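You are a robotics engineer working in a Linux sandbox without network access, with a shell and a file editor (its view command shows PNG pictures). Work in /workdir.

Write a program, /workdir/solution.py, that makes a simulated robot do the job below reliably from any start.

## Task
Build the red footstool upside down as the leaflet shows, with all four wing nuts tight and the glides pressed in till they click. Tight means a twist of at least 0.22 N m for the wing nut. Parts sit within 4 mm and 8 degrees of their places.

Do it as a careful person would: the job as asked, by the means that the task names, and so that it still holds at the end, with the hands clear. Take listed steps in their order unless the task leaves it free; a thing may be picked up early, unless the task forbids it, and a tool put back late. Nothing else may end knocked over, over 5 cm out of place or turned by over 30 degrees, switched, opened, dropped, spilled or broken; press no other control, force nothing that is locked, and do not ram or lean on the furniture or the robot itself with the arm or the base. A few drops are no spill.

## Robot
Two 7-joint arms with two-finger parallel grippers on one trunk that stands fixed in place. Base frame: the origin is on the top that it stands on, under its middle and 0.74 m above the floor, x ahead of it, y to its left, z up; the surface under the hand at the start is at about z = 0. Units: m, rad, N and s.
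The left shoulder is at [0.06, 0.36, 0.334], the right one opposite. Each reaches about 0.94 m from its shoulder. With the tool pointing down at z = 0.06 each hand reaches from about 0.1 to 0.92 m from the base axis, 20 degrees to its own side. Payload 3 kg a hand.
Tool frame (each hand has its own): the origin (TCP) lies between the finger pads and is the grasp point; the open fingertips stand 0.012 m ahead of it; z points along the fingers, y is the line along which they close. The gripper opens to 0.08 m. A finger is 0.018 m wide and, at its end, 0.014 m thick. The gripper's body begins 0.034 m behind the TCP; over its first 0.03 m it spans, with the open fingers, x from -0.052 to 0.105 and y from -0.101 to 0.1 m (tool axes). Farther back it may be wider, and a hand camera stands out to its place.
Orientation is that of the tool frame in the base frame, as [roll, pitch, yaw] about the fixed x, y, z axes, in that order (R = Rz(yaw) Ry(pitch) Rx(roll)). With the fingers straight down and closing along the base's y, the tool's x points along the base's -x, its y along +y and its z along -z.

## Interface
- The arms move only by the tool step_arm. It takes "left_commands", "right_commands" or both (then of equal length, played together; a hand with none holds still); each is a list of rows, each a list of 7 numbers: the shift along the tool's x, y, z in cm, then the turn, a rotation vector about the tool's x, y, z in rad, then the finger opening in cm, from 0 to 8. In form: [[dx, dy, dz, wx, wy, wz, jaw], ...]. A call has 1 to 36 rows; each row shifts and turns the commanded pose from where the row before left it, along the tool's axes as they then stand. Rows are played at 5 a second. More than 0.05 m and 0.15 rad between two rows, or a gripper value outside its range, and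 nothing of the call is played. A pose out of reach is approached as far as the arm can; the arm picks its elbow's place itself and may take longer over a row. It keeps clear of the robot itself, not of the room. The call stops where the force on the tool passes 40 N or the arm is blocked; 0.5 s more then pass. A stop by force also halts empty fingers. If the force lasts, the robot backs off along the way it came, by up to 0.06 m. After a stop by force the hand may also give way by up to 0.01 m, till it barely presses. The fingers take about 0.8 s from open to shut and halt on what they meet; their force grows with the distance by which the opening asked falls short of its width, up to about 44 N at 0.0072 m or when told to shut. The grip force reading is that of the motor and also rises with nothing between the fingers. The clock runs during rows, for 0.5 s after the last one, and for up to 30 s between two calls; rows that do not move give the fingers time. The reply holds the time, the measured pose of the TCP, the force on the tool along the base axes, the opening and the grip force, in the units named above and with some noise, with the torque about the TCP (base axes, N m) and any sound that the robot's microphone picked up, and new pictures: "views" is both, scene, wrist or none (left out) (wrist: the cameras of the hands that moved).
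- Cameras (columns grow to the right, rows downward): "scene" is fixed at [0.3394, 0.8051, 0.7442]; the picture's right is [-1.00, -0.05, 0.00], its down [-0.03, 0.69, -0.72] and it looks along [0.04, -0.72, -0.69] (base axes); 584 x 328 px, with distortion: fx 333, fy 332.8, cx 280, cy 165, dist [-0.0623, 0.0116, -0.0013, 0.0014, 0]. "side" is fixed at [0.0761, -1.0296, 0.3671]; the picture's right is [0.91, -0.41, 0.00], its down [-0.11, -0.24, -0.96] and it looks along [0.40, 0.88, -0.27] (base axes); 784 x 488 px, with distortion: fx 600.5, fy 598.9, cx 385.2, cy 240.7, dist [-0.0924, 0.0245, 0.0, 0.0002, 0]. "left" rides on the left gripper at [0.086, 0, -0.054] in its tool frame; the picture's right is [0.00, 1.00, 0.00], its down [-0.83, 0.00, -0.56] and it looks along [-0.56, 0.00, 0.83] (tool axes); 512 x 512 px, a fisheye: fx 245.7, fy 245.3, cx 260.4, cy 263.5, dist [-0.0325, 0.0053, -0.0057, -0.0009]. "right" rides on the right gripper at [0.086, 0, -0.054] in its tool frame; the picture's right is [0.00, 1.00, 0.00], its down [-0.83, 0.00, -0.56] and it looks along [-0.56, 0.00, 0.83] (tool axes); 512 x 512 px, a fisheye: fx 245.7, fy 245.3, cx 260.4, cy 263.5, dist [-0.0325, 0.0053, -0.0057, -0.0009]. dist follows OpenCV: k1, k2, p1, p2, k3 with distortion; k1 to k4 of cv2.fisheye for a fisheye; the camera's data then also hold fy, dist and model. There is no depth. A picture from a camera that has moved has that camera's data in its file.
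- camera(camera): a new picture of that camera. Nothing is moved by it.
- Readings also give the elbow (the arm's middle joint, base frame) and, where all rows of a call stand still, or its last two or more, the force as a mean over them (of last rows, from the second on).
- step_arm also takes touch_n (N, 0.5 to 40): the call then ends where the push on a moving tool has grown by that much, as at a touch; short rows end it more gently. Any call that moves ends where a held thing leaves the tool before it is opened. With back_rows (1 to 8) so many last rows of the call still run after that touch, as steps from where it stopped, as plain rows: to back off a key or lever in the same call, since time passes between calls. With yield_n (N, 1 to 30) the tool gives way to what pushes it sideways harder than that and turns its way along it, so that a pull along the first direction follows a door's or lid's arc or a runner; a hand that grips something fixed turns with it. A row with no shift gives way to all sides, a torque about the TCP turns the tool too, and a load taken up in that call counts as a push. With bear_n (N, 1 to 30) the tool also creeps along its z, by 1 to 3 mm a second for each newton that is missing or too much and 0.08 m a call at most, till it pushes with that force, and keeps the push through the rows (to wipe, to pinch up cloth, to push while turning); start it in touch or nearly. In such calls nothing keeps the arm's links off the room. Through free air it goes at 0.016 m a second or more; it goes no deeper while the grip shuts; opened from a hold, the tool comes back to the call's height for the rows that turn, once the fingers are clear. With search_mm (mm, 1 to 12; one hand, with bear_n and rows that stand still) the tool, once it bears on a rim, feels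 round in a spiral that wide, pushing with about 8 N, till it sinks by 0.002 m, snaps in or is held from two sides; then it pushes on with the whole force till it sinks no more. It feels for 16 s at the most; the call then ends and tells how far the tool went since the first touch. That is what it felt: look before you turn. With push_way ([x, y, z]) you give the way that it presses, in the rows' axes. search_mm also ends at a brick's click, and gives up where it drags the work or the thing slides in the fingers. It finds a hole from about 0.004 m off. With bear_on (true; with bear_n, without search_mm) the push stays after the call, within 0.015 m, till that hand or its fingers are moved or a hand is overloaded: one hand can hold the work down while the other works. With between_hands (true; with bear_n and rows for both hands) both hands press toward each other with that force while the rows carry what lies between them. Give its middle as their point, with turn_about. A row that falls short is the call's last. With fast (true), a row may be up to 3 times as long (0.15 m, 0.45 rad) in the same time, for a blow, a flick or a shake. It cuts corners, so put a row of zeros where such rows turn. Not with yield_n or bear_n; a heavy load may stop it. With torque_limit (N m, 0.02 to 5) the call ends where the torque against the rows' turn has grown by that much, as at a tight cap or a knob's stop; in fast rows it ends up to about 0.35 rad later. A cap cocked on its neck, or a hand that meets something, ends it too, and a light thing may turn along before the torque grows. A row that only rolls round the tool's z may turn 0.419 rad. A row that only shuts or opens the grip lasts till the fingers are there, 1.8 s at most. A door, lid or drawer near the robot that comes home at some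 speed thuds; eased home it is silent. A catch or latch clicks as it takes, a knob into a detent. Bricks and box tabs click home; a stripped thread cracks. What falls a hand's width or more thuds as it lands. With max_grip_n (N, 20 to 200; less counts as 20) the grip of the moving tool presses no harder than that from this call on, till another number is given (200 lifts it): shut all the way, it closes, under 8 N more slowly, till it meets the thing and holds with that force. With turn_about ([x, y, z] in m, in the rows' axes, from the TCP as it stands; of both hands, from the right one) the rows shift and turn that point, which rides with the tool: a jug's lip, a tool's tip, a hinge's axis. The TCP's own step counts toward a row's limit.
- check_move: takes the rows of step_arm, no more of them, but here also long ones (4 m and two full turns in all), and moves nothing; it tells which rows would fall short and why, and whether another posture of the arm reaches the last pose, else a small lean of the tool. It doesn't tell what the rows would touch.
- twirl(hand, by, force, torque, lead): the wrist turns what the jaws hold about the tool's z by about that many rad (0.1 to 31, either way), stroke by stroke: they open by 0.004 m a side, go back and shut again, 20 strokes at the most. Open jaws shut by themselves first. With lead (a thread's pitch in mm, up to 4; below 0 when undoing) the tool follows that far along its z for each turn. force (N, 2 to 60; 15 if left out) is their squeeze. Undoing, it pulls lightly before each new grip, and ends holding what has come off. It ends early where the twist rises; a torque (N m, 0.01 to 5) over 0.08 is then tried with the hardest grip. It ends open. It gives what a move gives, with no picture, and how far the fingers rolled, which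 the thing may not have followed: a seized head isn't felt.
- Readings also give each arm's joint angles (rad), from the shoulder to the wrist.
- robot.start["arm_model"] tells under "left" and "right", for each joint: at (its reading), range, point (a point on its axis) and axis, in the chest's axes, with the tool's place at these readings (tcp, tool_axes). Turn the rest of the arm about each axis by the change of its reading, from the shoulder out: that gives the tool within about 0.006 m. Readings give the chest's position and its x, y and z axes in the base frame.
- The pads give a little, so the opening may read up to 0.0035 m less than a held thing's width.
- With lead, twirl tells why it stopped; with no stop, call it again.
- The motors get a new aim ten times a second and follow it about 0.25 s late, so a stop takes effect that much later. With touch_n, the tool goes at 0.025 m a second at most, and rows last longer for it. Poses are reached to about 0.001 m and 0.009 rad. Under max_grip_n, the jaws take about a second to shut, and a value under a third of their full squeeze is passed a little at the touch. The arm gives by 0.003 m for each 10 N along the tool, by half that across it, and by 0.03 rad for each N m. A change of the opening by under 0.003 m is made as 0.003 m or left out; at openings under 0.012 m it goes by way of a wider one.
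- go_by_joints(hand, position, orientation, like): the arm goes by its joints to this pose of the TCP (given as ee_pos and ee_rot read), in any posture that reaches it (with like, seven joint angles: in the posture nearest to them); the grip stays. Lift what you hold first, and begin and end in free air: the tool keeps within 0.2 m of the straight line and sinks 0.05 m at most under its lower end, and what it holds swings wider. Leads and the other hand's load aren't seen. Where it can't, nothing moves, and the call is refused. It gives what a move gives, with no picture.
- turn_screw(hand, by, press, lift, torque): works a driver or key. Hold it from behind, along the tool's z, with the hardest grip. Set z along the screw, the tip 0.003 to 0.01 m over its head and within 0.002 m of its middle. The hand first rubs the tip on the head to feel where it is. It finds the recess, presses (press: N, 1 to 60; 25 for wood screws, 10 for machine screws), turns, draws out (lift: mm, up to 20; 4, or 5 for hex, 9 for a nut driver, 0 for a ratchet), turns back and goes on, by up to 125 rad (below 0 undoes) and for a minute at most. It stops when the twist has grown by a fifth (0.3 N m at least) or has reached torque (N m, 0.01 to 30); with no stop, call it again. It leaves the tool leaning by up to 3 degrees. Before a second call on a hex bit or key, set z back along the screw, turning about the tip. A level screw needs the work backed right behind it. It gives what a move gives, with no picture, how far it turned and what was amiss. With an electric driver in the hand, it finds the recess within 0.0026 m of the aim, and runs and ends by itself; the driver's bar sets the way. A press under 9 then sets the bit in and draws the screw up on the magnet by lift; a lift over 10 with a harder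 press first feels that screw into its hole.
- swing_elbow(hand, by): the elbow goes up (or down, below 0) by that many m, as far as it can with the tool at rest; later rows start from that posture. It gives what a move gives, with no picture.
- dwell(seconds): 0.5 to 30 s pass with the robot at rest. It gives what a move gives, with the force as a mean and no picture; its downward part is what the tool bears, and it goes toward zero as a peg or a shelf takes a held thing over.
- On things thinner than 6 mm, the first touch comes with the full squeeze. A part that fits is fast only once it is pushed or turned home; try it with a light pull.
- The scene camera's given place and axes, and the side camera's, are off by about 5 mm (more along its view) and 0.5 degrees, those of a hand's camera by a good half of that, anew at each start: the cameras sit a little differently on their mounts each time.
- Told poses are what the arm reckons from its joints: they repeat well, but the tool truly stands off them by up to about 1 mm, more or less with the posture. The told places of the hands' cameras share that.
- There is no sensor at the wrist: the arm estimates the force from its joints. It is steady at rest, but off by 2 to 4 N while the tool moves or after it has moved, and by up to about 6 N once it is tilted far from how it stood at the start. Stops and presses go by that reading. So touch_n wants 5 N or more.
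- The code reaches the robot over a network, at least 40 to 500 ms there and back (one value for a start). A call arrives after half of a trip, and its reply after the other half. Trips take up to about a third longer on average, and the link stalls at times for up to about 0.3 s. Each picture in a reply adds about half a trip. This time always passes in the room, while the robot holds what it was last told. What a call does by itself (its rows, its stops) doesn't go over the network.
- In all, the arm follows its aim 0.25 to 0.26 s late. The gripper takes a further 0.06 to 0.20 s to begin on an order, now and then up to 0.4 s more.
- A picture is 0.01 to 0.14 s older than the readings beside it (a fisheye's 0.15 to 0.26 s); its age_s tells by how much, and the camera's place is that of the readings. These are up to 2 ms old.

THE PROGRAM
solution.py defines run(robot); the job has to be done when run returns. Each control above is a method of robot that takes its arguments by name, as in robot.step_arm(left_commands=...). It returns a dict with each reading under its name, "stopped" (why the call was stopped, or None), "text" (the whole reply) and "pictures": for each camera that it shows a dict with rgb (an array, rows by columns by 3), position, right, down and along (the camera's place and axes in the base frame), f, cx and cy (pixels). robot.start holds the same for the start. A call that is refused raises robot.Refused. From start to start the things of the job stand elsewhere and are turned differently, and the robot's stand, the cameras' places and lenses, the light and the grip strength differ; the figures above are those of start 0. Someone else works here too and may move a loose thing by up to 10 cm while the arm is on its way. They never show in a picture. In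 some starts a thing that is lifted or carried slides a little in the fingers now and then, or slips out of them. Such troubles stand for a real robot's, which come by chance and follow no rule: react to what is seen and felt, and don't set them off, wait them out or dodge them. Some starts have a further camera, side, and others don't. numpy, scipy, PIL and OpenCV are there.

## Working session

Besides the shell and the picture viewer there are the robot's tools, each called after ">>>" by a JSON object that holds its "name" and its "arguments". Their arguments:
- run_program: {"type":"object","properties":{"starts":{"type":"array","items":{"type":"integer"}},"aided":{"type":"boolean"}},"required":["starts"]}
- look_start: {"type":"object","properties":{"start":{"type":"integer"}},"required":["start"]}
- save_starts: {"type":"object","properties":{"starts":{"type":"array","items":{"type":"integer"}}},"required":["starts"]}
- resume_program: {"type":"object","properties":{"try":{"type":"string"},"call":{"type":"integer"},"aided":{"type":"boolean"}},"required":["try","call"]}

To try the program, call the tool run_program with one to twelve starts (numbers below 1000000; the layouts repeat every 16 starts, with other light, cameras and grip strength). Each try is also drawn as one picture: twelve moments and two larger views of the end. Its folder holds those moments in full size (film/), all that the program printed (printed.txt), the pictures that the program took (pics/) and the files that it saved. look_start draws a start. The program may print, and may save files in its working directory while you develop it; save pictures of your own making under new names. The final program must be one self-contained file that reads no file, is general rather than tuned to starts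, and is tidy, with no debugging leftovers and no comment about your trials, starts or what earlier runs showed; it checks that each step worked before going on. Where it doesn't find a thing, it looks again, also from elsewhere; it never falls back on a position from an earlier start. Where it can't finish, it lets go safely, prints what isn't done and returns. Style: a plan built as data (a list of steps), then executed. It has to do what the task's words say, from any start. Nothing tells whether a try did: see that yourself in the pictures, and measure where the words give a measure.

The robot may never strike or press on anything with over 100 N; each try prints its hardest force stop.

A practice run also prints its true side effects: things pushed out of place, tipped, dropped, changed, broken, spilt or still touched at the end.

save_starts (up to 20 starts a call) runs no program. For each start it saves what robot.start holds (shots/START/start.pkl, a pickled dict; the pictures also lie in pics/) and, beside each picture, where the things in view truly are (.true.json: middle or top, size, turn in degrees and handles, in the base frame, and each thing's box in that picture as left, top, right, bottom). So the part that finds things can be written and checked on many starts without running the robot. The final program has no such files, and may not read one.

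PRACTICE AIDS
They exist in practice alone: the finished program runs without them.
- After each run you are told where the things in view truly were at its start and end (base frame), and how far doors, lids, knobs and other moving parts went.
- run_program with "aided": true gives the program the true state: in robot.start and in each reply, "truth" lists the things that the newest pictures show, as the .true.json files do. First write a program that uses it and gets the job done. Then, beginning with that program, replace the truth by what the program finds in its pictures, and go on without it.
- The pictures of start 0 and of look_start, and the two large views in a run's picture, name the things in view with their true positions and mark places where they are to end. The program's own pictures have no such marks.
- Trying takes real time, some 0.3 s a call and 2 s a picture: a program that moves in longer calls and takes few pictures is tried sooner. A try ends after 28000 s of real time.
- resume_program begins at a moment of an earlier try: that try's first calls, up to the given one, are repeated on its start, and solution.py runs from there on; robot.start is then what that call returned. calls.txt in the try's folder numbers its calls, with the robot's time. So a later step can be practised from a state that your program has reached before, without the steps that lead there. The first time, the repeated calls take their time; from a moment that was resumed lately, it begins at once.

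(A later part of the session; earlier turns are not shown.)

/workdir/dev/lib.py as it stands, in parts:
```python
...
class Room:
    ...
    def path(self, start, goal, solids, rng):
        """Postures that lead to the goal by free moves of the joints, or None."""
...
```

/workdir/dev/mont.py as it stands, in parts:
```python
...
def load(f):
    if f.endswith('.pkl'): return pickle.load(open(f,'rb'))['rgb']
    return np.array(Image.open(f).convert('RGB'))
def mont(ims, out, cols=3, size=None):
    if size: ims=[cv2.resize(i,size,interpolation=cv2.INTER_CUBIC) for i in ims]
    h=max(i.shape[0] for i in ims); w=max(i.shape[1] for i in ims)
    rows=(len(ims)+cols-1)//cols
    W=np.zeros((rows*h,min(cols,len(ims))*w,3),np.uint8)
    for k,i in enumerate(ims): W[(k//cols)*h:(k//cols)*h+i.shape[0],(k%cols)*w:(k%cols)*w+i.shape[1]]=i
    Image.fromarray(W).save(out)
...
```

```bash
cd /workdir && cat src/00_head.py src/10_kin.py
```

```text
"""Builds the red footstool upside down, as its leaflet shows."""
import itertools
from dataclasses import dataclass, field

import cv2
import numpy as np
from scipy import ndimage
from scipy.sparse.csgraph import dijkstra
from scipy.spatial import cKDTree
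from scipy.spatial.transform import Rotation

cv2.setNumThreads(1)
X, Y, Z = np.eye(3)
MM, DEG = 0.001, np.pi / 180
HANDS = ('left', 'right')


# ---------------------------------------------------------------- poses (4 x 4 matrices)

def pose(place=(0, 0, 0), turn=(0, 0, 0)):
    """The pose with this place and this rotation vector."""
    T = np.eye(4)
    T[:3, :3] = cv2.Rodrigues(np.array(turn, float))[0]
    T[:3, 3] = place
    return T


def turned(axis, angle):
    return pose(turn=axis * angle)


def raised(T, height):
    return pose(Z * height) @ T


def inv(T):
    out = np.zeros_like(T)
    out[..., :3, :3] = np.swapaxes(T[..., :3, :3], -1, -2)
    out[..., :3, 3] = -np.einsum('...ji,...j->...i', T[..., :3, :3], T[..., :3, 3])
    out[..., 3, 3] = 1
    return out


def apply(T, points):
    return np.asarray(points) @ np.swapaxes(T[..., :3, :3], -1, -2) + (T[:3, 3] if T.ndim == 2 else T[..., None, :3, 3])


def rotvec(R):
    return Rotation.from_matrix(R[..., :3, :3]).as_rotvec()


def norm(v):
    return np.sqrt(np.einsum('...i,...i', v, v))


def unit(v):
    return v / np.maximum(norm(v), 1e-12)[..., None]


def gap(A, B):
    """Distance and angle between two poses."""
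    return norm(A[:3, 3] - B[:3, 3]), norm(rotvec(inv(A) @ B))


def between(A, B, share):
    """The pose at this share of the straight way from A to B."""
    T = A @ pose(turn=rotvec(inv(A) @ B) * share)
    T[:3, 3] = A[:3, 3] + share * (B[:3, 3] - A[:3, 3])
    return T


def yaw_of(T):
    return np.arctan2(T[1, 0], T[0, 0])


def wrap(angle, period=2 * np.pi):
    return (angle + period / 2) % period - period / 2


def hand_down(place, yaw=0.0, pitch=0.0):
    """A tool pose with the fingers down; pitch lifts the camera, and at yaw 0 the camera is on the robot's side."""
    return pose(place, Z * yaw) @ turned(Y, np.pi) @ turned(Y, pitch)


# ---------------------------------------------------------------- the arms' kinematics

UPPER, FORE, KINK, WRIST, FLANGE = 0.316, 0.384, 0.0825, 0.088, 0.207
LINKS = [pose((a, 0, 0), X * alpha * np.pi / 2) @ pose((0, 0, d)) for a, d, alpha in
         [(0, 0, 0), (0, 0, -1), (0, UPPER, 1), (KINK, 0, 1), (-KINK, FORE, -1), (0, 0, 1), (WRIST, 0, 1)]]
ARM_BALLS = [  # link, centre in its frame, radius
    (0, (0, -0.07, 0), 0.06), (0, (0, 0, -0.07), 0.06), (1, (0, 0, 0.07), 0.06), (1, (0, 0, 0), 0.06),
    (1, (0, -0.07, 0.02), 0.06), (1, (0, -0.13, 0), 0.06), (1, (0, -0.19, 0), 0.06), (2, (0, 0, -0.07), 0.06),
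    (2, (0.04, 0.03, -0.03), 0.06), (2, (0.0825, 0.055, 0), 0.057), (3, (0, 0, 0), 0.057), (3, (0, 0, 0.055), 0.057),
    (3, (-0.05, 0.04, 0.03), 0.06), (3, (-0.0825, 0.09, 0), 0.06), (4, (0, 0, -0.23), 0.058),
    (4, (0, 0.04, -0.18), 0.05), (4, (0, 0.075, -0.13), 0.04), (4, (0, 0.085, -0.07), 0.04),
    (4, (0, 0.08, 0), 0.052), (4, (0, 0.03, 0), 0.052), (5, (0, 0, 0.005), 0.05), (5, (0.045, 0, 0), 0.05),
    (5, (0.088, 0.035, 0), 0.048), (5, (0.088, -0.015, 0), 0.048), (6, (0, 0, 0.07), 0.047),
    (6, (0.045, 0.045, 0.082), 0.028)]
BALL_LINK, BALL_CENTRE, BALL_RADIUS = (np.array(column) for column in zip(*ARM_BALLS))


def spin(angles):
    """Poses turned about z by these angles."""
    T = np.zeros(np.shape(angles) + (4, 4))
    T[..., 0, 0] = T[..., 1, 1] = np.cos(angles)
    T[..., 1, 0] = np.sin(angles)
    T[..., 0, 1] = -T[..., 1, 0]
    T[..., 2, 2] = T[..., 3, 3] = 1
    return T


class Chain:
    """One arm's joints, in the angles that the robot reads."""

    def __init__(self, start, hand):
        model, side = start['arm_model'][hand], 1 if hand == 'right' else -1
        self.low, self.high = np.array(model['range']).T
        self.shoulder = np.array(start['chest position']) + model['point'][0]
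        self.sign = np.array([side, 1, side, -1, side, -1, side])
        self.zero = np.array([0, 0, 0, 0, 0, np.pi, side * np.pi / 4])
        self.tool = pose((0, 0, FLANGE), -Z * (np.pi + side * np.pi / 4))

    def frames(self, q):
        """The frames of the seven links and of the tool, for any array of postures."""
        turns, T, out = spin(q * self.sign + self.zero), pose(self.shoulder), []
        for k in range(7):
            T = T @ LINKS[k] @ turns[..., k, :, :]
            out.append(T)
        return np.stack(out + [T @ self.tool], -3)

    def balls(self, frames):
        links = frames[..., BALL_LINK, :, :]
        return np.einsum('...ij,...j->...i', links[..., :3, :3], BALL_CENTRE) + links[..., :3, 3]

    def slack(self, q):
        """How far postures stay inside the joints' ranges."""
        return np.minimum(q - self.low, self.high - q).min(-1)

    def postures(self, T, count=72):
        """The postures that reach a tool pose, sampled along the last joint."""
        q7 = np.linspace(self.low[6], self.high[6], count) * self.sign[6] + self.zero[6]
        sixth = T @ inv(self.tool) @ spin(-q7) @ inv(LINKS[6])
        v = np.einsum('nji,nj->ni', sixth[:, :3, :3], self.shoulder - sixth[:, :3, 3])
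        a, b = np.hypot(UPPER, KINK), np.hypot(FORE, KINK)
        with np.errstate(invalid='ignore'):
            q4 = np.arccos((a * a + b * b - norm(v) ** 2) / (2 * a * b)) - np.arctan(KINK / UPPER) \
                - np.arctan(KINK / FORE) - np.pi
            u = inv(LINKS[2] @ LINKS[3] @ spin(q4) @ LINKS[4])[:, :3, 3]
            spread = np.arcsin(u[:, 2] / np.hypot(v[:, 0], v[:, 1]))
        out = []
        for q6 in (spread, np.pi - spread) - np.arctan2(v[:, 1], v[:, 0]):
            w = np.einsum('nij,nj->ni', (LINKS[5] @ spin(q6))[:, :3, :3], v)
            q5 = np.arctan2(u[:, 1], u[:, 0]) - np.arctan2(w[:, 1], w[:, 0])
            R = sixth @ inv(LINKS[3] @ spin(q4) @ LINKS[4] @ spin(q5) @ LINKS[5] @ spin(q6))
            for s in (1, -1):
                out.append(np.stack([np.arctan2(s * R[:, 1, 2], s * R[:, 0, 2]), s * np.arccos(R[:, 2, 2].clip(-1, 1)),
                                     np.arctan2(s * R[:, 2, 1], -s * R[:, 2, 0]), q4, q5, q6, q7], 1))
        middle = (self.low + self.high) / 2
        q = middle + wrap((np.concatenate(out) - self.zero) * self.sign - middle)
        return q[self.slack(q) > 0]

    def follow(self, q, poses):
        """The postures through which the arm follows these tool poses, and by how much it misses them."""
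        q, out, miss = np.array(q, float), [], 0
        for T in poses:
            for _ in range(3):
                F = self.frames(q)
                axes, tool = F[..., :7, :3, 2] * self.sign[:, None], F[..., 7, :, :]
                J = np.concatenate([np.cross(axes, tool[..., None, :3, 3] - F[..., :7, :3, 3]), axes * 0.3], -1)
                error = np.concatenate([T[:3, 3] - tool[..., :3, 3], rotvec(T @ inv(tool)) * 0.3], -1)
                step = J @ np.linalg.solve(np.swapaxes(J, -1, -2) @ J + 1e-5 * np.eye(6), error[..., None])
                q = q + step[..., 0].clip(-0.3, 0.3)
            out.append(q)
            miss = np.maximum(miss, norm(error))
        return np.stack(out, -2), miss
```

```bash
cd /workdir && cat src/20_shapes.py src/30_room.py
```

```text
# ---------------------------------------------------------------- shapes

class Solids:
    """A union of boxes and cylinders, each given as (pose, half sizes, is a cylinder along its z)."""

    def __init__(self, pieces):
        self.pieces = list(pieces)
        self.frames = np.array([p[0] for p in self.pieces]).reshape(-1, 4, 4)
        self.half = np.array([p[1] for p in self.pieces]).reshape(-1, 3)
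        self.round = np.array([p[2] for p in self.pieces], bool)
        self.into = inv(self.frames)
        signs = np.array(list(itertools.product((-1, 1), repeat=3)))
        self.corners = apply(self.frames, signs * self.half[:, None]).reshape(-1, 3)

    def __add__(self, other):
        return Solids(self.pieces + other.pieces)

    def moved(self, T):
        return Solids((T @ frame, half, is_round) for frame, half, is_round in self.pieces)

    def distance(self, points):
        """The signed distance of points from the union."""
        local = np.abs(apply(self.into, points))
        over = local - self.half[:, None]
        over[self.round, :, 0] = np.hypot(local[self.round, :, 0], local[self.round, :, 1]) - self.half[self.round, :1]
        over[self.round, :, 1] = -1
        return (norm(np.maximum(over, 0)) + np.minimum(over.max(-1), 0)).min(0)

    def hides(self, points, eye, grow=-0.0003):
        """Which points lie behind the union, seen from the eye."""
        start = apply(self.into, points)
        way, half = apply(self.into, eye[None]) - start + 1e-12, self.half[:, None] + grow
        a, b = (-half - start) / way, (half - start) / way
        enter, leave = np.minimum(a, b).max(-1), np.maximum(a, b).min(-1)
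        s, w = start[self.round, :, :2], way[self.round, :, :2]
        ww = (w * w).sum(-1)
        middle = -(s * w).sum(-1) / ww
        reach = middle ** 2 - ((s * s).sum(-1) - half[self.round, :, 0] ** 2) / ww
        reach = np.sign(reach) * np.sqrt(np.abs(reach))
        enter[self.round] = np.maximum(enter[self.round], middle - reach)
        leave[self.round] = np.minimum(leave[self.round], middle + reach)
        return ((enter < leave) & (leave > 0) & (enter < 1)).any(0)

    def surface(self, step):
        """Points on the union's surface, at most this far apart, and their normals."""
        points, normals = [], []
        for frame, half, is_round in self.pieces:
            line = [np.linspace(-h, h, int(np.ceil(2 * h / step)) + 1) for h in half]
            faces = [(k, s) for k in ((2,) if is_round else (0, 1, 2)) for s in (-1, 1)]
            for k, s in faces:
                p = np.stack(np.meshgrid(*line[:k], [s * half[k]], *line[k + 1:]), -1).reshape(-1, 3)
                p = p[norm(p[:, :2]) < half[0]] if is_round else p
                points.append(apply(frame, p))
                normals.append(np.tile(s * frame[:3, k], (len(p), 1)))
            if is_round:
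                out = np.repeat(ring(max(8, int(2 * np.pi * half[0] / step) + 1)), len(line[2]), 0)
                points.append(apply(frame, out * half[0] + np.resize(line[2], len(out))[:, None] * Z))
                normals.append(out @ frame[:3, :3].T)
        points, normals = np.concatenate(points), np.concatenate(normals)
        outside = self.distance(points + normals * 1e-4) > 0
        return points[outside], normals[outside]


def ring(count):
    angles = np.arange(count) * 2 * np.pi / count
    return np.stack([np.cos(angles), np.sin(angles), 0 * angles], 1)


def box(x, y, z, frame=np.eye(4)):
    """A box from its spans in mm; a single number stands for a width about the middle."""
    spans = np.array([s if np.ndim(s) else (-s / 2, s / 2) for s in (x, y, z)]) * MM
    return frame @ pose(spans.mean(1)), np.abs(spans[:, 1] - spans[:, 0]) / 2, False


def rod(diameter, z, frame=np.eye(4)):
    return box(diameter, diameter, z, frame)[:2] + (True,)


def at(x=0.0, y=0.0, z=0.0):
    return pose(np.array([x, y, z]) * MM)


def line(a, b, face, flank, step=4.0):
    """Samples (point, direction, normals of the two faces that meet) along an edge given in mm."""
    a, b = np.array(a, float), np.array(b, float)
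    count = max(2, round(norm(b - a) / step))
    return [((a + (b - a) * (k + 1) / (count + 1)) * MM, unit(b - a), face, flank) for k in range(count)]


def outline(corners, z, face=Z, step=4.0, drop=None):
    """The edges of a level face with its corners anticlockwise; with drop, also those of a prism down to that height."""
    corners, out = [np.array([*c, z], float) for c in corners], []
    for before, a, b in zip(corners[-1:] + corners, corners, corners[1:] + corners[:1]):
        flank, last = unit(np.cross(b - a, Z)), unit(np.cross(a - before, Z))
        out += line(a, b, face, flank, step)
        if drop is not None:
            out += line(a + (drop - z) * Z, b + (drop - z) * Z, -face, flank, step)
            out += line(a, a + (drop - z) * Z, last, flank, step)
    return out


def rectangle(width, depth, x=0.0, y=0.0):
    return [(x + i * width / 2, y + j * depth / 2) for i, j in ((1, 1), (-1, 1), (-1, -1), (1, -1))]


def circle(diameter, z, face=Z, x=0.0, y=0.0, count=16):
    return [((out * diameter / 2 + (x, y, z)) * MM, np.cross(Z, out), face, out) for out in ring(count)]


def marking(edges):
    """These edges as the rim of a hole or a patch in their first face."""
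    return [(point, way, face, face) for point, way, face, _ in edges]


def carried(edges, T):
    return [(apply(T, p), *(T[:3, :3] @ v for v in vectors)) for p, *vectors in edges]


def turning(profile, x=0.0, y=0.0, step=4.0):
    """Samples (point on the axis, radius, slope) of a turned profile of (height, diameter) in mm."""
    out = []
    for (z0, d0), (z1, d1) in zip(profile, profile[1:]):
        count = max(1, round((z1 - z0) / step))
        out += [(x * MM, y * MM, (z0 + s * (z1 - z0)) * MM, (d0 + s * (d1 - d0)) * MM / 2, (d1 - d0) / (z1 - z0) / 2)
                for s in (np.arange(count) + 0.5) / count]
    return out


class Shape:
    """A kind of thing: its solids for collisions, and its edges and turned outlines for the cameras."""

    def __init__(self, name, colour, pieces, edges=(), turned_outline=(), step=0.004):
        self.name, self.colour, self.solids = name, colour, Solids(pieces)
        self.edges = np.array(edges, float).reshape(-1, 4, 3)
        self.lathe = np.array(turned_outline, float).reshape(-1, 5)
        self.cloud, self.normals = self.solids.surface(step)
        self.middle = (self.cloud.min(0) + self.cloud.max(0)) / 2
        self.radius = norm(self.cloud - self.middle).max()


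@dataclass(eq=False)
class Body:
    shape: Shape
    T: np.ndarray
    score: float = 0.0

    @property
    def middle(self):
        return apply(self.T, self.shape.middle)


def hand_solids(opening):
    """The gripper with its camera, in the tool frame."""
    inner = opening / MM / 2
    camera = at(91, 0, -63) @ turned(Y, -34 * DEG)
    pieces = [box(47, 206, (-108, -34)), box(64, 120, (-108, -62)), box((-53, -20), 30, (-78, -41)),
              box(28, 28, 25, camera), box(60, 12, 10, at(55, 0, -82) @ turned(Y, -22 * DEG)), rod(90, (-160, -104))]
    for s in (-1, 1):
        pieces += [box(18, (s * inner, s * (inner + 14.5)), (-2, 12)),
                   box(20, (s * inner, s * (inner + 20)), (-15, -2)),
                   box(22, (s * inner, s * (inner + 27)), (-36, -15))]
    return Solids(pieces)


# ---------------------------------------------------------------- clearances and paths

BASE_BALLS = np.array([(0, 0, 0.03, 0.075), (0, 0, 0.09, 0.068), (-0.08, 0, 0.03, 0.09), (0, 0, 0.15, 0.06),
                       (0, 0, 0.21, 0.06)])
HAND_BALLS = np.array([(0, -0.07, -0.07, 0.05), (0, 0, -0.07, 0.055), (0, 0.07, -0.07, 0.05), (0.085, 0, -0.065, 0.03),
                       (0, -0.04, -0.01, 0.028), (0, 0.04, -0.01, 0.028)])
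FAR = 0.04          # clearances are told up to here
OWN_MARGIN = 0.012  # kept from the robot itself on top of any other margin
WALL = 0.86


class Room:
    """What one arm has to keep clear of, while the other stands still."""

    def __init__(self, arm, other, bodies):
        self.chain = arm.chain
        self.cloud = np.concatenate([apply(b.T, b.shape.cloud) for b in bodies])
        self.tree = cKDTree(self.cloud)
        frames = other.chain.frames(other.q)
        bases = [BASE_BALLS[:, :3] + a.chain.shoulder * (1, 1, 0) for a in (arm, other)]
        self.balls = np.concatenate(bases + [other.chain.balls(frames), apply(frames[7], HAND_BALLS[:, :3])])
        self.radii = np.concatenate([BASE_BALLS[:, 3], BASE_BALLS[:, 3], BALL_RADIUS, HAND_BALLS[:, 3]])

    def around_tool(self, T, solids, table=0.0):
        """The clearance of solids that ride on the tool from things and from the table, the latter eased by table."""
        corners = apply(T, solids.corners)
        least = min(FAR, corners[:, 2].min() + table, WALL - corners[:, 0].max())
        low, high = corners.min(0) - FAR, corners.max(0) + FAR
        near = self.cloud[self.tree.query_ball_point((low + high) / 2, (high - low).max() / 2, p=np.inf,
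                                                     return_sorted=False)] if low[2] < self.tree.maxes[2] else []
        if len(near):
            near = apply(inv(T), near)
            near = near[((near > solids.corners.min(0) - FAR) & (near < solids.corners.max(0) + FAR)).all(1)]
        return min(least, solids.distance(near).min()) if len(near) else least

    def around_arm(self, postures, solids):
        """The clearance of the links from things, and of the links and the tool from the robot itself."""
        frames = self.chain.frames(postures)
        balls, tools = self.chain.balls(frames), inv(frames[:, 7])
        moving, near_end, far_end = BALL_LINK > 1, BALL_LINK < 2, BALL_LINK > 3
        things = self.tree.query(balls[:, moving], distance_upper_bound=0.07 + FAR)[0]
        things = np.minimum(things, np.minimum(balls[:, moving, 2], WALL - balls[:, moving, 0])) - BALL_RADIUS[moving]
        fixed = np.concatenate([np.broadcast_to(self.balls, (len(balls),) + self.balls.shape), balls[:, near_end]], 1)
        radii = np.concatenate([self.radii, BALL_RADIUS[near_end]])
        far = norm(balls[:, far_end, None] - fixed[:, None]) - BALL_RADIUS[far_end, None] - radii
        elbow = norm(balls[:, moving & ~far_end, None] - self.balls) - BALL_RADIUS[moving & ~far_end, None] - self.radii
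        tool = solids.distance(apply(tools, fixed).reshape(-1, 3)).reshape(len(balls), -1) - radii
        own = np.minimum.reduce([far.min((1, 2)), elbow.min((1, 2)), tool.min(1)]) - OWN_MARGIN
        return np.minimum(things.min(1), own).clip(max=FAR)

    def around(self, postures, solids):
        tools = self.chain.frames(postures)[:, 7]
        return np.minimum(self.around_arm(postures, solids), [self.around_tool(T, solids) for T in tools])

    def free_between(self, a, b, solids, margins):
        """Whether the move by joints from posture a to b is one that the robot takes, and keeps its margins."""
        tools = self.chain.frames(np.linspace(a, b, 9))[:, 7]
        length = norm(np.diff(apply(tools, solids.corners), axis=0)).sum(0).max()
        shares = np.linspace(0, 1, int(length / 0.025) + 3)
        postures = a + shares[:, None] * (b - a)
        tools = self.chain.frames(postures)[:, 7]
        places = tools[:, :3, 3]
        if norm(places - np.linspace(places[0], places[-1], len(places))).max() > 0.17 \
                or places[:, 2].min() < places[[0, -1], 2].min() - 0.04:
            return False
        need = np.minimum(margins[0] + shares * length * 0.15, margins[1] + (1 - shares) * length * 0.15).clip(max=0.025)
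        if (self.around_arm(postures, solids) < need - 0.01).any():
            return False
        return all(self.around_tool(tools[k], solids) >= need[k] for k in np.argsort(np.abs(shares - 0.5)))

    def stations(self, start, goal, rng, count):
        """Postures to pass through: above the two ends, in the open, and at random."""
        out = []
        for q, other in ((start, goal), (goal, start)):
            T = self.chain.frames(q)[7]
            outward = unit((T[:3, 3] - self.chain.shoulder) * (1, 1, 0))
            stretch = 0.5 - norm((T[:3, 3] - self.chain.shoulder)[:2])
            for height, share in itertools.product((0.08, 0.17, 0.28), (0, 0.6)):
                way = [pose((Z * height + outward * stretch * share) * s) @ T for s in np.linspace(0.2, 1, 5)]
                out.append(self.chain.follow(q, way)[0][-1])
            out += [np.append(station[:6], other[6]) for station in out[-4:]]
        out += [a + s * (b - a) for a, b in zip(out[:6], out[10:16]) for s in (0.33, 0.67)]
        for _ in range(count):
            out.append(start + rng.random() * (goal - start) + rng.normal(size=7) * (0.4, 0.4, 0.4, 0.4, 0.5, 0.5, 0.5))
        out = np.array(out)
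        return out[self.chain.slack(out) > 0.03]

    def path(self, start, goal, solids, rng):
        """Postures that lead to the goal by free moves of the joints, or None."""
        ends = (self.around(np.array([start, goal]), solids) - 0.002).clip(max=0.025)
        if self.free_between(start, goal, solids, ends):
            return [goal]
        for count in (0, 60, 200):
            stations = self.stations(start, goal, rng, count)
            room = self.around(stations, solids)
            nodes = np.concatenate([[start, goal], stations[room > 0.015]])
            margins = np.concatenate([ends, (room[room > 0.015] - 0.002).clip(max=0.025)])
            cost, tried = np.abs(nodes[:, None] - nodes).max(-1) + 0.3 * norm(nodes[:, None] - nodes) + 0.7, set()
            cost[0, 1] = cost[1, 0] = 0
            while len(tried) < 150 + 3 * count:
                length, after = dijkstra(cost, indices=1, return_predecessors=True)
                if np.isinf(length[0]):
                    break
                route = [0]
                while route[-1] != 1:
                    route.append(after[route[-1]])
                for i, j in zip(route, route[1:]):
                    if (i, j) not in tried and not self.free_between(nodes[i], nodes[j], solids, margins[[i, j]]):
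                        cost[i, j] = cost[j, i] = 0
                    tried |= {(i, j), (j, i)}
                    if cost[i, j] == 0:
                        break
                else:
                    return list(nodes[route[1:]])
        return None
```

```bash
cd /workdir && cat dev/t_survey.py dev/geo.py dev/fake.py dev/mont.py build.sh
```

```text
import pickle, time
class A0:
    def __init__(s, robot, hand):
        s.robot, s.hand, s.chain = robot, hand, Chain(robot.start, hand); s.take(robot.start)
    def take(s, r):
        s.q = np.array(r[s.hand + '_joint angles']); s.T = pose(r[s.hand + '_ee_pos']); s.T[:3, :3] = Rotation.from_euler('xyz', r[s.hand + '_ee_rot']).as_matrix()

UNKNOWN = Shape('unknown', None, [box((-100, 860), 1700, (230, 232)), box((600, 860), 1100, (300, 302)), box((-100, 70), 110, (0, 130)),
       rod(60, (0, 900), at(-20, 0, 100) @ turned(Y, -0.25))], step=0.02)
SURVEY = [((0.60, 0.36, 0.36), 30, 25), ((0.45, 0.10, 0.34), -80, 20), ((0.22, 0.05, 0.36), -80, 34), ((0.44, 0.12, 0.34), 80, 10), ((0.35, 0.54, 0.34), 80, 30)]
PARK = np.array([-1.0, -0.3, 0, 1.7, 0, 1.6, -0.5])

def run(robot):
    arms = [A0(robot, h) for h in HANDS]
    rng = np.random.default_rng(0); log = open('log.txt', 'w'); views = []
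    def travel(a, q):
        o = arms[1 - arms.index(a)]
        t = time.process_time()
        path = Room(a, o, [Body(UNKNOWN, np.eye(4))]).path(a.q, q, hand_solids(0.08), rng)
        print('path', path and len(path), time.process_time() - t, file=log)
        for w in path:
            T = a.chain.frames(w)[7]; q0 = a.q
            r = robot.go_by_joints(hand=a.hand, position=T[:3, 3].tolist(), orientation=Rotation.from_matrix(T[:3, :3]).as_euler('xyz').tolist(), like=w.tolist())
            a.take(r)
            print(r['time'], r['stopped'], np.abs(w - q0).max().round(2), (a.q - w).round(3), np.round(gap(a.T, T), 4), file=log)
    travel(arms[1], PARK)
    for a, side in zip(arms, (1, -1)):
        for (x, y, z), yaw, pitch in SURVEY:
            T = hand_down((x, y * side, z), yaw * DEG * side, pitch * DEG)
            Q = a.chain.postures(T, 200)
            room = Room(a, arms[1 - arms.index(a)], [Body(UNKNOWN, np.eye(4))]).around_arm(Q, hand_solids(0.08))
            cost = norm(Q - a.q) * 0.3 - 3 * a.chain.slack(Q).clip(max=0.4) - 50 * room + np.abs(Q[:, 2])
            travel(a, Q[cost.argmin()])
            r = robot.dwell(seconds=0.5); a.take(r)
            print('  dwell', np.round(gap(a.T, T), 4), a.q, file=log)
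            r = robot.camera(camera=a.hand)
            views.append((a.hand, a.T, r['pictures'][a.hand]))
        travel(a, PARK)
    pickle.dump(views, open('survey.pkl', 'wb'))
    print(r['text'], file=log)
    log.close()
import numpy as np, cv2, pickle, json
from PIL import Image
from scipy.spatial.transform import Rotation as Rot
def loadpic(f):
    if f.endswith('.pkl'): return pickle.load(open(f,'rb'))
    d=json.load(open(f.replace('.png','.json'))); d={k:(np.array(v) if isinstance(v,list) else v) for k,v in d.items()}
    d['rgb']=np.array(Image.open(f).convert('RGB')); return d
def axes(p):
    M=np.array([p['right'],p['down'],p['along']]); u,_,vt=np.linalg.svd(M); return u@vt
def proj(p,X):
    c=(np.asarray(X,float)-p['position'])@axes(p).T
    if p['model']=='fisheye':
        r=np.hypot(c[...,0],c[...,1]); t=np.arctan2(r,c[...,2]); k=p['dist']; t2=t*t
        s=t*(1+t2*(k[0]+t2*(k[1]+t2*(k[2]+t2*k[3]))))/np.maximum(r,1e-12)
        return np.stack([p['cx']+p['f']*c[...,0]*s,p['cy']+p['fy']*c[...,1]*s],-1)
    x,y=c[...,0]/c[...,2],c[...,1]/c[...,2]; r2=x*x+y*y; k=p['dist']; g=1+r2*(k[0]+r2*(k[1]+r2*k[4]))
    return np.stack([p['cx']+p['f']*(x*g+2*k[2]*x*y+k[3]*(r2+2*x*x)),p['cy']+p['fy']*(y*g+k[2]*(r2+2*y*y)+2*k[3]*x*y)],-1)
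def ray(p,uv):
    uv=np.asarray(uv,float); x=(uv[...,0]-p['cx'])/p['f']; y=(uv[...,1]-p['cy'])/p['fy']; d=np.hypot(x,y); t=d.copy(); k=p['dist']
    for _ in range(12):
        t2=t*t; t=d/(1+t2*(k[0]+t2*(k[1]+t2*(k[2]+t2*k[3]))))
    s=np.sin(t)/np.maximum(d,1e-12)
    return np.stack([x*s,y*s,np.cos(t)],-1)@axes(p)
def onz(p,uv,z):
    d=ray(p,uv); return p['position']+d*((z-p['position'][2])/d[...,2])[...,None]
def rect(p,o,ex,ey,w,h,res=0.0002,grid=0.01):
    a=np.arange(-w/2,w/2,res); b=np.arange(-h/2,h/2,res)
    X=np.array(o)+a[None,:,None]*np.array(ex)+b[:,None,None]*np.array(ey)
    uv=proj(p,X).astype(np.float32)
    im=cv2.remap(p['rgb'],uv[...,0],uv[...,1],cv2.INTER_CUBIC)
    if grid:
        ov=im.copy()
        for g in np.arange(-30,31)*grid:
            if abs(g)<w/2:
                x=int(round((g+w/2)/res)); cv2.line(ov,(x,0),(x,im.shape[0]),(0,255,255),1); cv2.putText(im,str(int(round(g*1000))),(x+1,10),0,0.35,(255,255,0))
            if abs(g)<h/2:
                y=int(round((g+h/2)/res)); cv2.line(ov,(0,y),(im.shape[1],y),(0,255,255),1); cv2.putText(im,str(int(round(g*1000))),(0,y-1),0,0.35,(255,255,0))
        im=cv2.addWeighted(im,0.7,ov,0.3,0)
    return im
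def d(a): return np.array([np.cos(np.radians(a)),np.sin(np.radians(a)),0])
Z=np.array([0,0,1.])
import pickle, sys, numpy as np, importlib.util
from scipy.spatial.transform import Rotation
sp=importlib.util.spec_from_file_location('sol','/workdir/solution.py'); S=importlib.util.module_from_spec(sp); sys.modules['sol']=S; sp.loader.exec_module(S)
class Fake:
    class Refused(Exception): pass
    def __init__(s,n): s.start=pickle.load(open(f'/workdir/shots/{n}/start.pkl','rb')); s.r=dict(s.start)
    def go_by_joints(s,hand,position,orientation,like):
        s.r={**s.r,hand+'_ee_pos':position,hand+'_ee_rot':orientation,hand+'_joint angles':like}; return s.r
    def dwell(s,seconds): return s.r
    def camera(s,camera): return s.r
if __name__=='__main__': S.run(Fake(int(sys.argv[1])))
import sys, pickle, numpy as np, cv2
from PIL import Image
def load(f):
    if f.endswith('.pkl'): return pickle.load(open(f,'rb'))['rgb']
    return np.array(Image.open(f).convert('RGB'))
def mont(ims, out, cols=3, size=None):
    if size: ims=[cv2.resize(i,size,interpolation=cv2.INTER_CUBIC) for i in ims]
    h=max(i.shape[0] for i in ims); w=max(i.shape[1] for i in ims)
    rows=(len(ims)+cols-1)//cols
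    W=np.zeros((rows*h,min(cols,len(ims))*w,3),np.uint8)
    for k,i in enumerate(ims): W[(k//cols)*h:(k//cols)*h+i.shape[0],(k%cols)*w:(k%cols)*w+i.shape[1]]=i
    Image.fromarray(W).save(out)
if __name__=='__main__':
    mont([load(f) for f in sys.argv[4:]], sys.argv[1], int(sys.argv[2]), (int(sys.argv[3]),)*2 if int(sys.argv[3]) else None)
#!/bin/bash
# build.sh [tail.py] : concatenates src/*.py (+ tail) into solution.py ; lib.py is the same without tail
cd /workdir; cat src/*.py > dev/lib.py; cat dev/lib.py $1 > solution.py; python3 -m py_compile solution.py
```

```bash
cd /workdir && python3 - <<'E'
import pickle,sys
sys.path.insert(0,'dev')
from mont import mont
v=pickle.load(open('data/survey4.pkl','rb'))
mont([x[2]['rgb'] for x in v],'pics/tmp.png',4)
E
cat shots/4/pics/000_scene.true.json | head -c 1500; ls runs | tail -5; ls runs/003_start0
```

```text
{"time_s": 0.0, "things": [{"name": "padded footstool top", "centre": [0.362, -0.204, 0.069], "size": [0.29, 0.22, 0.138], "yaw": -92.0, "tilt": 0, "foot_top_z": [0.0, 0.138], "box": [233, 128, 304, 207]}, {"name": "turned leg", "centre": [0.333, 0.258, 0.089], "size": [0.044, 0.044, 0.178], "yaw": 92.0, "tilt": 0, "foot_top_z": [0.0, 0.178], "box": [308, 256, 327, 286]}, {"name": "turned leg", "centre": [0.175, 0.204, 0.089], "size": [0.044, 0.044, 0.178], "yaw": 180.0, "tilt": 0, "foot_top_z": [0.0, 0.178], "box": [345, 224, 367, 256]}, {"name": "turned leg", "centre": [0.564, 0.017, 0.089], "size": [0.044, 0.044, 0.178], "yaw": 76.0, "tilt": 0, "foot_top_z": [0.0, 0.178], "box": [218, 209, 235, 240]}, {"name": "turned leg", "centre": [0.531, -0.09, 0.089], "size": [0.044, 0.044, 0.178], "yaw": 156.0, "tilt": 0, "foot_top_z": [0.0, 0.178], "box": [220, 178, 235, 211]}, {"name": "long rail", "centre": [0.455,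 -0.487, 0.024], "size": [0.187, 0.016, 0.048], "yaw": -86.0, "tilt": 0, "foot_top_z": [0.0, 0.048]}, {"name": "long rail", "centre": [0.522, -0.473, 0.024], "size": [0.187, 0.016, 0.048], "yaw": -96.0, "tilt": 0, "foot_top_z": [0.0, 0.048], "box": [201, 105, 207, 119]}, {"name": "notched rail", "centre": [0.182, -0.24, 0.024], "size": [0.117, 0.016, 0.048], "yaw": 108.0, "tilt": 0, "foot_top_z": [0.0, 0.048]}, {"name": "notched rail", "centre": [0.405, -0.596, 0.024], "size": [0.117, 0.016, 0.048], "yaw": -100.0, "tilt": 0, "foot_top_z": [0.0, 0.048], "box": [223, 84, 2007_start9
008_start13
008_start14
008_start15
008_start17
calls.txt
cleat_a.pkl
cleat_b.pkl
film
film.png
glide_a.pkl
leg_a.pkl
leg_b.pkl
leg_c.pkl
lying_a.pkl
nut_a.pkl
nut_b.pkl
pics
plate.pkl
printed.txt
rail_a.pkl
rail_b.pkl
rail_c.pkl
rail_d.pkl
rail_e.pkl
solution.py
top_a.pkl
top_b.pkl
top_c.pkl
```

View /workdir/pics/tmp.png

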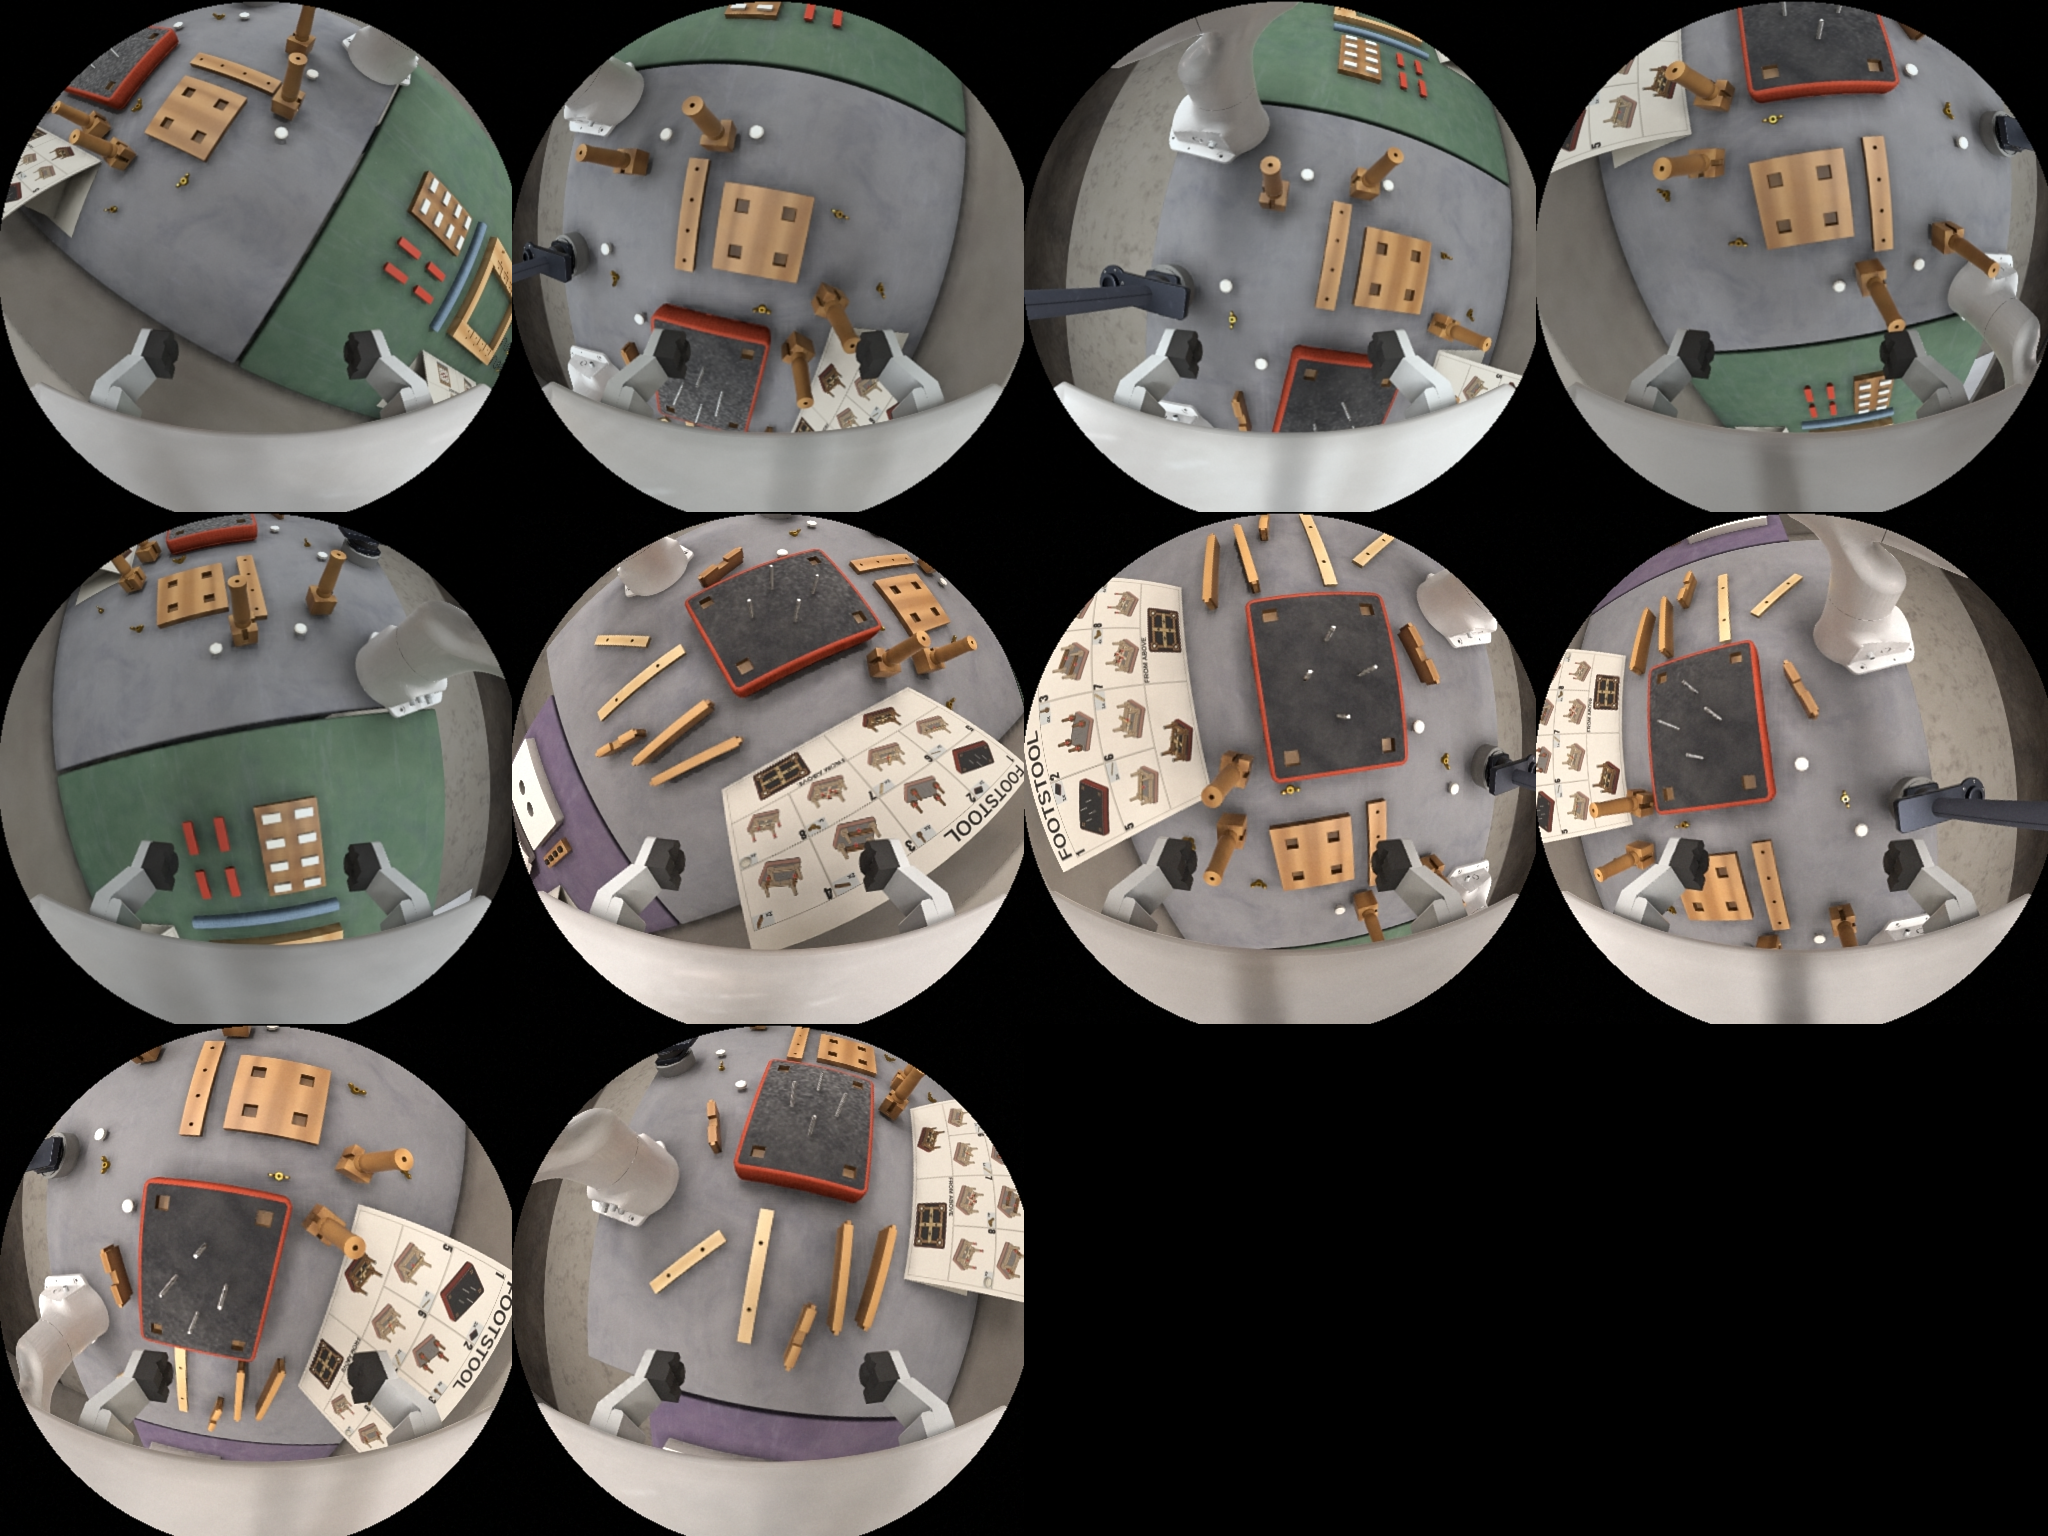

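```bash
cd /workdir/runs/003_start0 && python3 ../../dev/mont.py ../../pics/tmp.png 3 660 top_a.pkl leg_a.pkl leg_b.pkl rail_c.pkl nut_a.pkl glide_a.pkl
```

```text
(no output)
```

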